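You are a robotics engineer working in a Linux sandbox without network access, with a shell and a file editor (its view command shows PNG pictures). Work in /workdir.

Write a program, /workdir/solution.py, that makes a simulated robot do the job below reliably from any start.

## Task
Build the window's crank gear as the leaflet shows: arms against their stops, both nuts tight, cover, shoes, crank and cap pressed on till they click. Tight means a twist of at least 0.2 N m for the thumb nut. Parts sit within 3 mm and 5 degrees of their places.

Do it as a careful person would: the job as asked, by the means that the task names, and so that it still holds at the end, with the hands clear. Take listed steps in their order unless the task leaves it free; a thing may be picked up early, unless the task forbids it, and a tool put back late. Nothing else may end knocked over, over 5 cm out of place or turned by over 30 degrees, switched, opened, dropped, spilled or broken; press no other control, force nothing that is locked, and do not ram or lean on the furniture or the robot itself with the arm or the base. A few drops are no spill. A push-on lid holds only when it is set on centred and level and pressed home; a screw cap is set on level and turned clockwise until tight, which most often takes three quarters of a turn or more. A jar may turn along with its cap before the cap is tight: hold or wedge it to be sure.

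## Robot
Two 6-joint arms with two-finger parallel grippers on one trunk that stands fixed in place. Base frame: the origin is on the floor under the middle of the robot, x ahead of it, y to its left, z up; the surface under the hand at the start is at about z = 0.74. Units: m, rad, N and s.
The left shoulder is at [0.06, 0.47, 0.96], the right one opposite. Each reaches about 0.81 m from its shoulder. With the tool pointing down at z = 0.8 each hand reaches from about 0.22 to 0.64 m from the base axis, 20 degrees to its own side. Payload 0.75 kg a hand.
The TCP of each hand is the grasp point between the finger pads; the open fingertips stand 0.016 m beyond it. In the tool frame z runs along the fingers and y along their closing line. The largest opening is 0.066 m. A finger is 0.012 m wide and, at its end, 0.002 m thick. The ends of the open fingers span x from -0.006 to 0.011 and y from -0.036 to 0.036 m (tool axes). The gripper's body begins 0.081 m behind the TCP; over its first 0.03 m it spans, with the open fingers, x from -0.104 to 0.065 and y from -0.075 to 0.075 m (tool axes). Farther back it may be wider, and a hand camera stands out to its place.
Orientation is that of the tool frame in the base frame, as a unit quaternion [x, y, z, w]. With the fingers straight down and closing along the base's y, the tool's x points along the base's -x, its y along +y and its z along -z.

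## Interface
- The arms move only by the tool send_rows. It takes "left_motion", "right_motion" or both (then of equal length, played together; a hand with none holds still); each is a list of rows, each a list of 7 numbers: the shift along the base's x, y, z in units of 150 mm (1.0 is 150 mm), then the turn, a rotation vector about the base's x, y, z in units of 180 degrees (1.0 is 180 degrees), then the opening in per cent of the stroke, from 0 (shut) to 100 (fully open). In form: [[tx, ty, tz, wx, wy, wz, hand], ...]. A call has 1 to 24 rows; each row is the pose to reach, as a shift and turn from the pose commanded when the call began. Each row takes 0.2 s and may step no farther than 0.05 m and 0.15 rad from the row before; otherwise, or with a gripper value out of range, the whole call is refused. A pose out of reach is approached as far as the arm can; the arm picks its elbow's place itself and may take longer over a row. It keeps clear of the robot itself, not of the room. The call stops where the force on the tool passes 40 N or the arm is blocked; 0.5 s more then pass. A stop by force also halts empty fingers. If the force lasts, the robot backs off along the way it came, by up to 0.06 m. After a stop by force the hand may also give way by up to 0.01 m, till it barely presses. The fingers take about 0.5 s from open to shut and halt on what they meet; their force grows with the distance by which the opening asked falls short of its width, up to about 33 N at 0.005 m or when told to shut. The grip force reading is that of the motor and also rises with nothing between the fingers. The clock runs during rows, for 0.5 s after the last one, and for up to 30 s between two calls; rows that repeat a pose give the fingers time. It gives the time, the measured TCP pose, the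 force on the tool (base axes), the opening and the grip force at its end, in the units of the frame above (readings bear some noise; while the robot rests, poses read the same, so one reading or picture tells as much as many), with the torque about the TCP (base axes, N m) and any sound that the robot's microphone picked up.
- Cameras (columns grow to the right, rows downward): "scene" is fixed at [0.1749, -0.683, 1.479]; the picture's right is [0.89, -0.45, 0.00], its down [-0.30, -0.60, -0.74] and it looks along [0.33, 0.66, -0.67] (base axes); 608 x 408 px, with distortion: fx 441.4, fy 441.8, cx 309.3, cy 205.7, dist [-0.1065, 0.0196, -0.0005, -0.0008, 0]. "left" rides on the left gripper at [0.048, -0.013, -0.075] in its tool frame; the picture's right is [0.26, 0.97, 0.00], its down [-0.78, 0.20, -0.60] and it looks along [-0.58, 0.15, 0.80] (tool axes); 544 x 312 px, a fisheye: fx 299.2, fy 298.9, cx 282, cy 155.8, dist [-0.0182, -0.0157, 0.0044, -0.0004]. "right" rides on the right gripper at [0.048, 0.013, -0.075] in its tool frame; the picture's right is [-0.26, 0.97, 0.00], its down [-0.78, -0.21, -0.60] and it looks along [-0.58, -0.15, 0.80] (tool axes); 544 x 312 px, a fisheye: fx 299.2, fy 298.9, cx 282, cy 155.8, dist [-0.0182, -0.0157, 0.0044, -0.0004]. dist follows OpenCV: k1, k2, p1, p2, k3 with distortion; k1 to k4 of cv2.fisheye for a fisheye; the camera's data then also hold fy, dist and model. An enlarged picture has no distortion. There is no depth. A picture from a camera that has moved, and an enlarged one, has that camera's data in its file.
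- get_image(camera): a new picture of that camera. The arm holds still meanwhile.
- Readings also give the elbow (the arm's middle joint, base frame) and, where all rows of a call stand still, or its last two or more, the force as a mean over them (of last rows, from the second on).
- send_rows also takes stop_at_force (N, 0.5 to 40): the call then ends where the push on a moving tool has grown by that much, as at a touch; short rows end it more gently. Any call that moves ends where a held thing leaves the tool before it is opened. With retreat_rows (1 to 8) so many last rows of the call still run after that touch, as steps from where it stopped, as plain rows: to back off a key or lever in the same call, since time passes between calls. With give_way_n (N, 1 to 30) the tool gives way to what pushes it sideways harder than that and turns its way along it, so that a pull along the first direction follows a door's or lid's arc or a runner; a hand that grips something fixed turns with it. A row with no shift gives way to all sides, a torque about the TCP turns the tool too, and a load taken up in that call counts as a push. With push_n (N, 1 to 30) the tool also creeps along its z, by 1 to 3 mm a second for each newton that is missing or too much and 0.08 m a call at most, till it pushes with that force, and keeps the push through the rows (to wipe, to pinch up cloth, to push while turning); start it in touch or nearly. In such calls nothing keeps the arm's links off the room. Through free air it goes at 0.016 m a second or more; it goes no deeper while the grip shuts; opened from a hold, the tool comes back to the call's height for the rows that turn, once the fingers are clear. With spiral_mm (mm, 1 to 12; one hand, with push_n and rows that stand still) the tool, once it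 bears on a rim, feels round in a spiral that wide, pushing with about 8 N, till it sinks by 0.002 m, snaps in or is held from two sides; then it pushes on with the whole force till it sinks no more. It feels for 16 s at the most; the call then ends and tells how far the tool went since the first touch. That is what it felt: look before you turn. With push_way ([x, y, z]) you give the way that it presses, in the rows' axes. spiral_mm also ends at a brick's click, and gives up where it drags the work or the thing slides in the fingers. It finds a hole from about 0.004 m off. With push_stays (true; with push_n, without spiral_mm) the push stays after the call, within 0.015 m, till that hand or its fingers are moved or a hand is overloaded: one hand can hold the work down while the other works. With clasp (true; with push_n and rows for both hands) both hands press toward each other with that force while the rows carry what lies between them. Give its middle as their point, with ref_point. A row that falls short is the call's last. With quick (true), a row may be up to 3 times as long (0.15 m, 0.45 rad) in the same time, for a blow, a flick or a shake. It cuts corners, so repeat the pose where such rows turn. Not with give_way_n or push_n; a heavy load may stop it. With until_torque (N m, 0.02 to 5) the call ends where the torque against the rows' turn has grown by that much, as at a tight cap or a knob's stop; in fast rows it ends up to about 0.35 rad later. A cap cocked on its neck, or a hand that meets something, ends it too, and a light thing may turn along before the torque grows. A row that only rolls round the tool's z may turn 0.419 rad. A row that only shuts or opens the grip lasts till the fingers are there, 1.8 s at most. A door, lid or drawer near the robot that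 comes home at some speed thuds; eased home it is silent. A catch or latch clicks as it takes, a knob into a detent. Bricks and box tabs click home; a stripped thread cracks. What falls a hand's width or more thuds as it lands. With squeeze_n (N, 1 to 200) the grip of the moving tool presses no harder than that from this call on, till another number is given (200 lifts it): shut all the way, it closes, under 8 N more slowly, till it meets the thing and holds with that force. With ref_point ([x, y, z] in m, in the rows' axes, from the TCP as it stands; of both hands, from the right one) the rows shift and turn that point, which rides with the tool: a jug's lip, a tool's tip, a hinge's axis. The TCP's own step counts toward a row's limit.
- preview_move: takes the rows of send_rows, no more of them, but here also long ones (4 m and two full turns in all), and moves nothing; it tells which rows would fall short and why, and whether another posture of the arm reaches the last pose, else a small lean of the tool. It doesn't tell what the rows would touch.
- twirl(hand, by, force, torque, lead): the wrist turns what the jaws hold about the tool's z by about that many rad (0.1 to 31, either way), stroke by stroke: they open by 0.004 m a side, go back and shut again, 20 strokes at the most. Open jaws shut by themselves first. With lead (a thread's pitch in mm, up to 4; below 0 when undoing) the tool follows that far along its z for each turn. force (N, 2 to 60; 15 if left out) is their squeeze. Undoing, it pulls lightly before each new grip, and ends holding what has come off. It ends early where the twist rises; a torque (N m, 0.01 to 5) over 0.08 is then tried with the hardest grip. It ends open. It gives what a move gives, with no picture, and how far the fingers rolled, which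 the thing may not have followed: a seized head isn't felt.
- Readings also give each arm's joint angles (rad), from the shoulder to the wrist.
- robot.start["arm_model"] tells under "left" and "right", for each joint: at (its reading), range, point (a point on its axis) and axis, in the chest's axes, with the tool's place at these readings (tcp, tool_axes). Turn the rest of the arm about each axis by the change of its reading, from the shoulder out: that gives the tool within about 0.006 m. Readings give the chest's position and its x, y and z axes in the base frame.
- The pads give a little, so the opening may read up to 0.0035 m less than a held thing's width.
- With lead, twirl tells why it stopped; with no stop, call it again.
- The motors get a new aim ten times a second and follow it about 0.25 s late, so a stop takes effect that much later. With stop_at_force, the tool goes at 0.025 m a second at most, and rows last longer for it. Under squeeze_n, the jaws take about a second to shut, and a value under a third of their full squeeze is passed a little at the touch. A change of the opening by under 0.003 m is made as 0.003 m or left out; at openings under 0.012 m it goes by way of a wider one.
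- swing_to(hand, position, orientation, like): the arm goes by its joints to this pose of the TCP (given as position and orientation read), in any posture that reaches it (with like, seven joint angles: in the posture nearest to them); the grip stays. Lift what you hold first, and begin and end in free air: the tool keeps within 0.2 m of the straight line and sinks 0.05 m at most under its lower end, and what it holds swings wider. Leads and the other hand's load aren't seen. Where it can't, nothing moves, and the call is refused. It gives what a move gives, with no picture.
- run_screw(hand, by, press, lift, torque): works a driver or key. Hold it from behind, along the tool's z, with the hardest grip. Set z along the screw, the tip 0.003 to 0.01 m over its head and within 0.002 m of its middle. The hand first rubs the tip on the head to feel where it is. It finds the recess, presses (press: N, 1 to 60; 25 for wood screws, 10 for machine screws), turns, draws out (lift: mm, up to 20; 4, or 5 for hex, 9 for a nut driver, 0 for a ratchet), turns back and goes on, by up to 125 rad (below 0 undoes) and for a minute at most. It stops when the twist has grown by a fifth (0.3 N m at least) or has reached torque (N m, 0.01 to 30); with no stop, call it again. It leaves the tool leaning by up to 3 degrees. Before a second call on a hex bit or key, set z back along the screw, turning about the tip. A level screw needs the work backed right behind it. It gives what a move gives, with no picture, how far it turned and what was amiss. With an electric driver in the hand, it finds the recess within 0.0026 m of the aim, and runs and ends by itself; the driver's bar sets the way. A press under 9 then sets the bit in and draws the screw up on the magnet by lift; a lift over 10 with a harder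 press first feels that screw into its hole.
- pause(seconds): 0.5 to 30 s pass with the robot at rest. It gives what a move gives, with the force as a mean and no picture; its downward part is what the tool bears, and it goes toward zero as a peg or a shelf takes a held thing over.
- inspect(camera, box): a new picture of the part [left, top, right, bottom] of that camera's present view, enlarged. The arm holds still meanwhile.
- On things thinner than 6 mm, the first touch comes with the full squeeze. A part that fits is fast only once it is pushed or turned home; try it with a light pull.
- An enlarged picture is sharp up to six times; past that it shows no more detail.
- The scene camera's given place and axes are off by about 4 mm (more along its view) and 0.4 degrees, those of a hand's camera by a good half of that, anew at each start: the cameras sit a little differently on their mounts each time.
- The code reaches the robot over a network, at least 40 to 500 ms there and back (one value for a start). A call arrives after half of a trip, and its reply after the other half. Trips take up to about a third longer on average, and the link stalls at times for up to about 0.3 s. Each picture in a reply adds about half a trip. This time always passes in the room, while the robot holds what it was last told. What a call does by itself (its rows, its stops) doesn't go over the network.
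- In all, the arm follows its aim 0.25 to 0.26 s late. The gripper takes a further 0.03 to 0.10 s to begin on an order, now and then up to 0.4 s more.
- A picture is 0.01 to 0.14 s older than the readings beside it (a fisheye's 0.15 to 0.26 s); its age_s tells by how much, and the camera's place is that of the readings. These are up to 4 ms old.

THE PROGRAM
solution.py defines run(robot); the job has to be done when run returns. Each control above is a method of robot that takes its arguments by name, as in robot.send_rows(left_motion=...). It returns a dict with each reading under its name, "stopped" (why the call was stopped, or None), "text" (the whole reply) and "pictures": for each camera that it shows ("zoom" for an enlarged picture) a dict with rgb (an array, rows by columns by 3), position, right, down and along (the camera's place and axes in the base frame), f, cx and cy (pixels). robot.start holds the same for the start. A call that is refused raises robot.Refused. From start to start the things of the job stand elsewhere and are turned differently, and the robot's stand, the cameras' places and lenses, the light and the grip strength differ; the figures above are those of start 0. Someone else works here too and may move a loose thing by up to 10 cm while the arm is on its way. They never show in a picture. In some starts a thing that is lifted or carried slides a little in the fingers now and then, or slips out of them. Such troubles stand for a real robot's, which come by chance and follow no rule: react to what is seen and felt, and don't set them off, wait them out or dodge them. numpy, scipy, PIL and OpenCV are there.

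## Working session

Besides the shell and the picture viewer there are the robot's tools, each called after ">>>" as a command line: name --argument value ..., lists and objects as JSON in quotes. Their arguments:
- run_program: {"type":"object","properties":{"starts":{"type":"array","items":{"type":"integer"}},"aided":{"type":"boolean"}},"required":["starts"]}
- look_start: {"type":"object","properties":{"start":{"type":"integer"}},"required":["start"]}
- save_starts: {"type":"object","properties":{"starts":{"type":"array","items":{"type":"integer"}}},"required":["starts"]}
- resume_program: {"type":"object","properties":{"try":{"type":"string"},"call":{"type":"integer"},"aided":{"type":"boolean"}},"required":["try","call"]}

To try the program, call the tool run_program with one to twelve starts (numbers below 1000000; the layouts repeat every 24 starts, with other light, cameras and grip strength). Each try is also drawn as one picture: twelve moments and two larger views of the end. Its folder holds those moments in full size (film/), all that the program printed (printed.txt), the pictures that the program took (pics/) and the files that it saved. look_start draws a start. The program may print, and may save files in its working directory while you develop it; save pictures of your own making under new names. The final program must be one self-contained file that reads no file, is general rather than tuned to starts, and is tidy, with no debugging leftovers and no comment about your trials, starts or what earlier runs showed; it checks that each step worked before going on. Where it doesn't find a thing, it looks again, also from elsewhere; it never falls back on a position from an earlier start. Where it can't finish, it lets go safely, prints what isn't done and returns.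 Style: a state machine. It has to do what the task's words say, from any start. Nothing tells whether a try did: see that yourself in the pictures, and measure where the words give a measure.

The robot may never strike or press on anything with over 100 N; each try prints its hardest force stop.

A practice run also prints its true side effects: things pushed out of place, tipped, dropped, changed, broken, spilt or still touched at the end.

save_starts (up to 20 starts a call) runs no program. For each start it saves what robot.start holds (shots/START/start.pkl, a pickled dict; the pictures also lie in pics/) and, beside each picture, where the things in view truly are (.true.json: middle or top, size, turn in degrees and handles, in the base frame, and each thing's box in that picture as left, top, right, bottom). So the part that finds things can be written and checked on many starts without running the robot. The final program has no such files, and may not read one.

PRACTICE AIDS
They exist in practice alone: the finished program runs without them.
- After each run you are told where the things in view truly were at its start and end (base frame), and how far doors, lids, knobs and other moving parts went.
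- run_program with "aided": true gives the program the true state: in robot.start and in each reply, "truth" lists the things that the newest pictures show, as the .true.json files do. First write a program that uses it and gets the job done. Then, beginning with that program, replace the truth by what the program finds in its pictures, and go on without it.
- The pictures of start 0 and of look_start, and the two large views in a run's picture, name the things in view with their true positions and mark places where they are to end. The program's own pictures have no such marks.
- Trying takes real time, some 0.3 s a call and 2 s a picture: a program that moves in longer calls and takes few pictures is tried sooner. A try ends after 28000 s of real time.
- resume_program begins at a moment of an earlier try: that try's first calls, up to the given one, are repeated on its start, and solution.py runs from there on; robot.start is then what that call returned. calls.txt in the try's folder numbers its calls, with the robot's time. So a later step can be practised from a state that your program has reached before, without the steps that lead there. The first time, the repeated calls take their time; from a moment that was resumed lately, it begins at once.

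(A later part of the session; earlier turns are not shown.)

View /tmp/m.png

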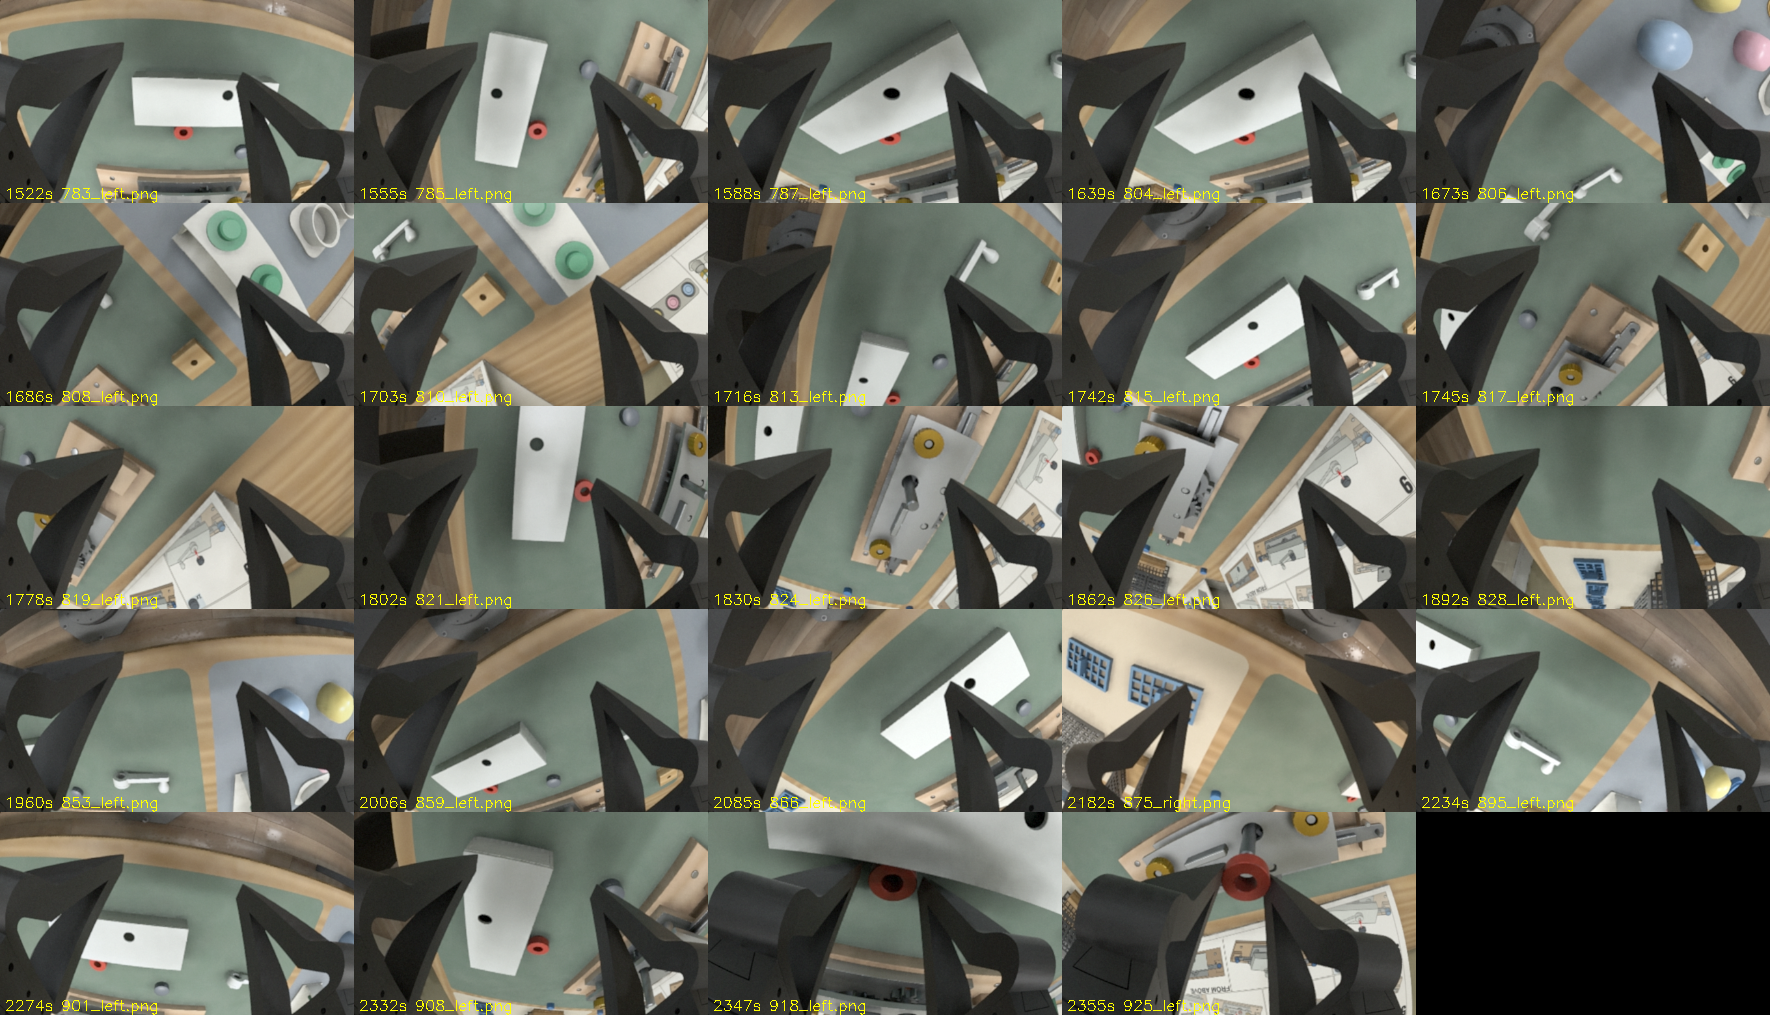

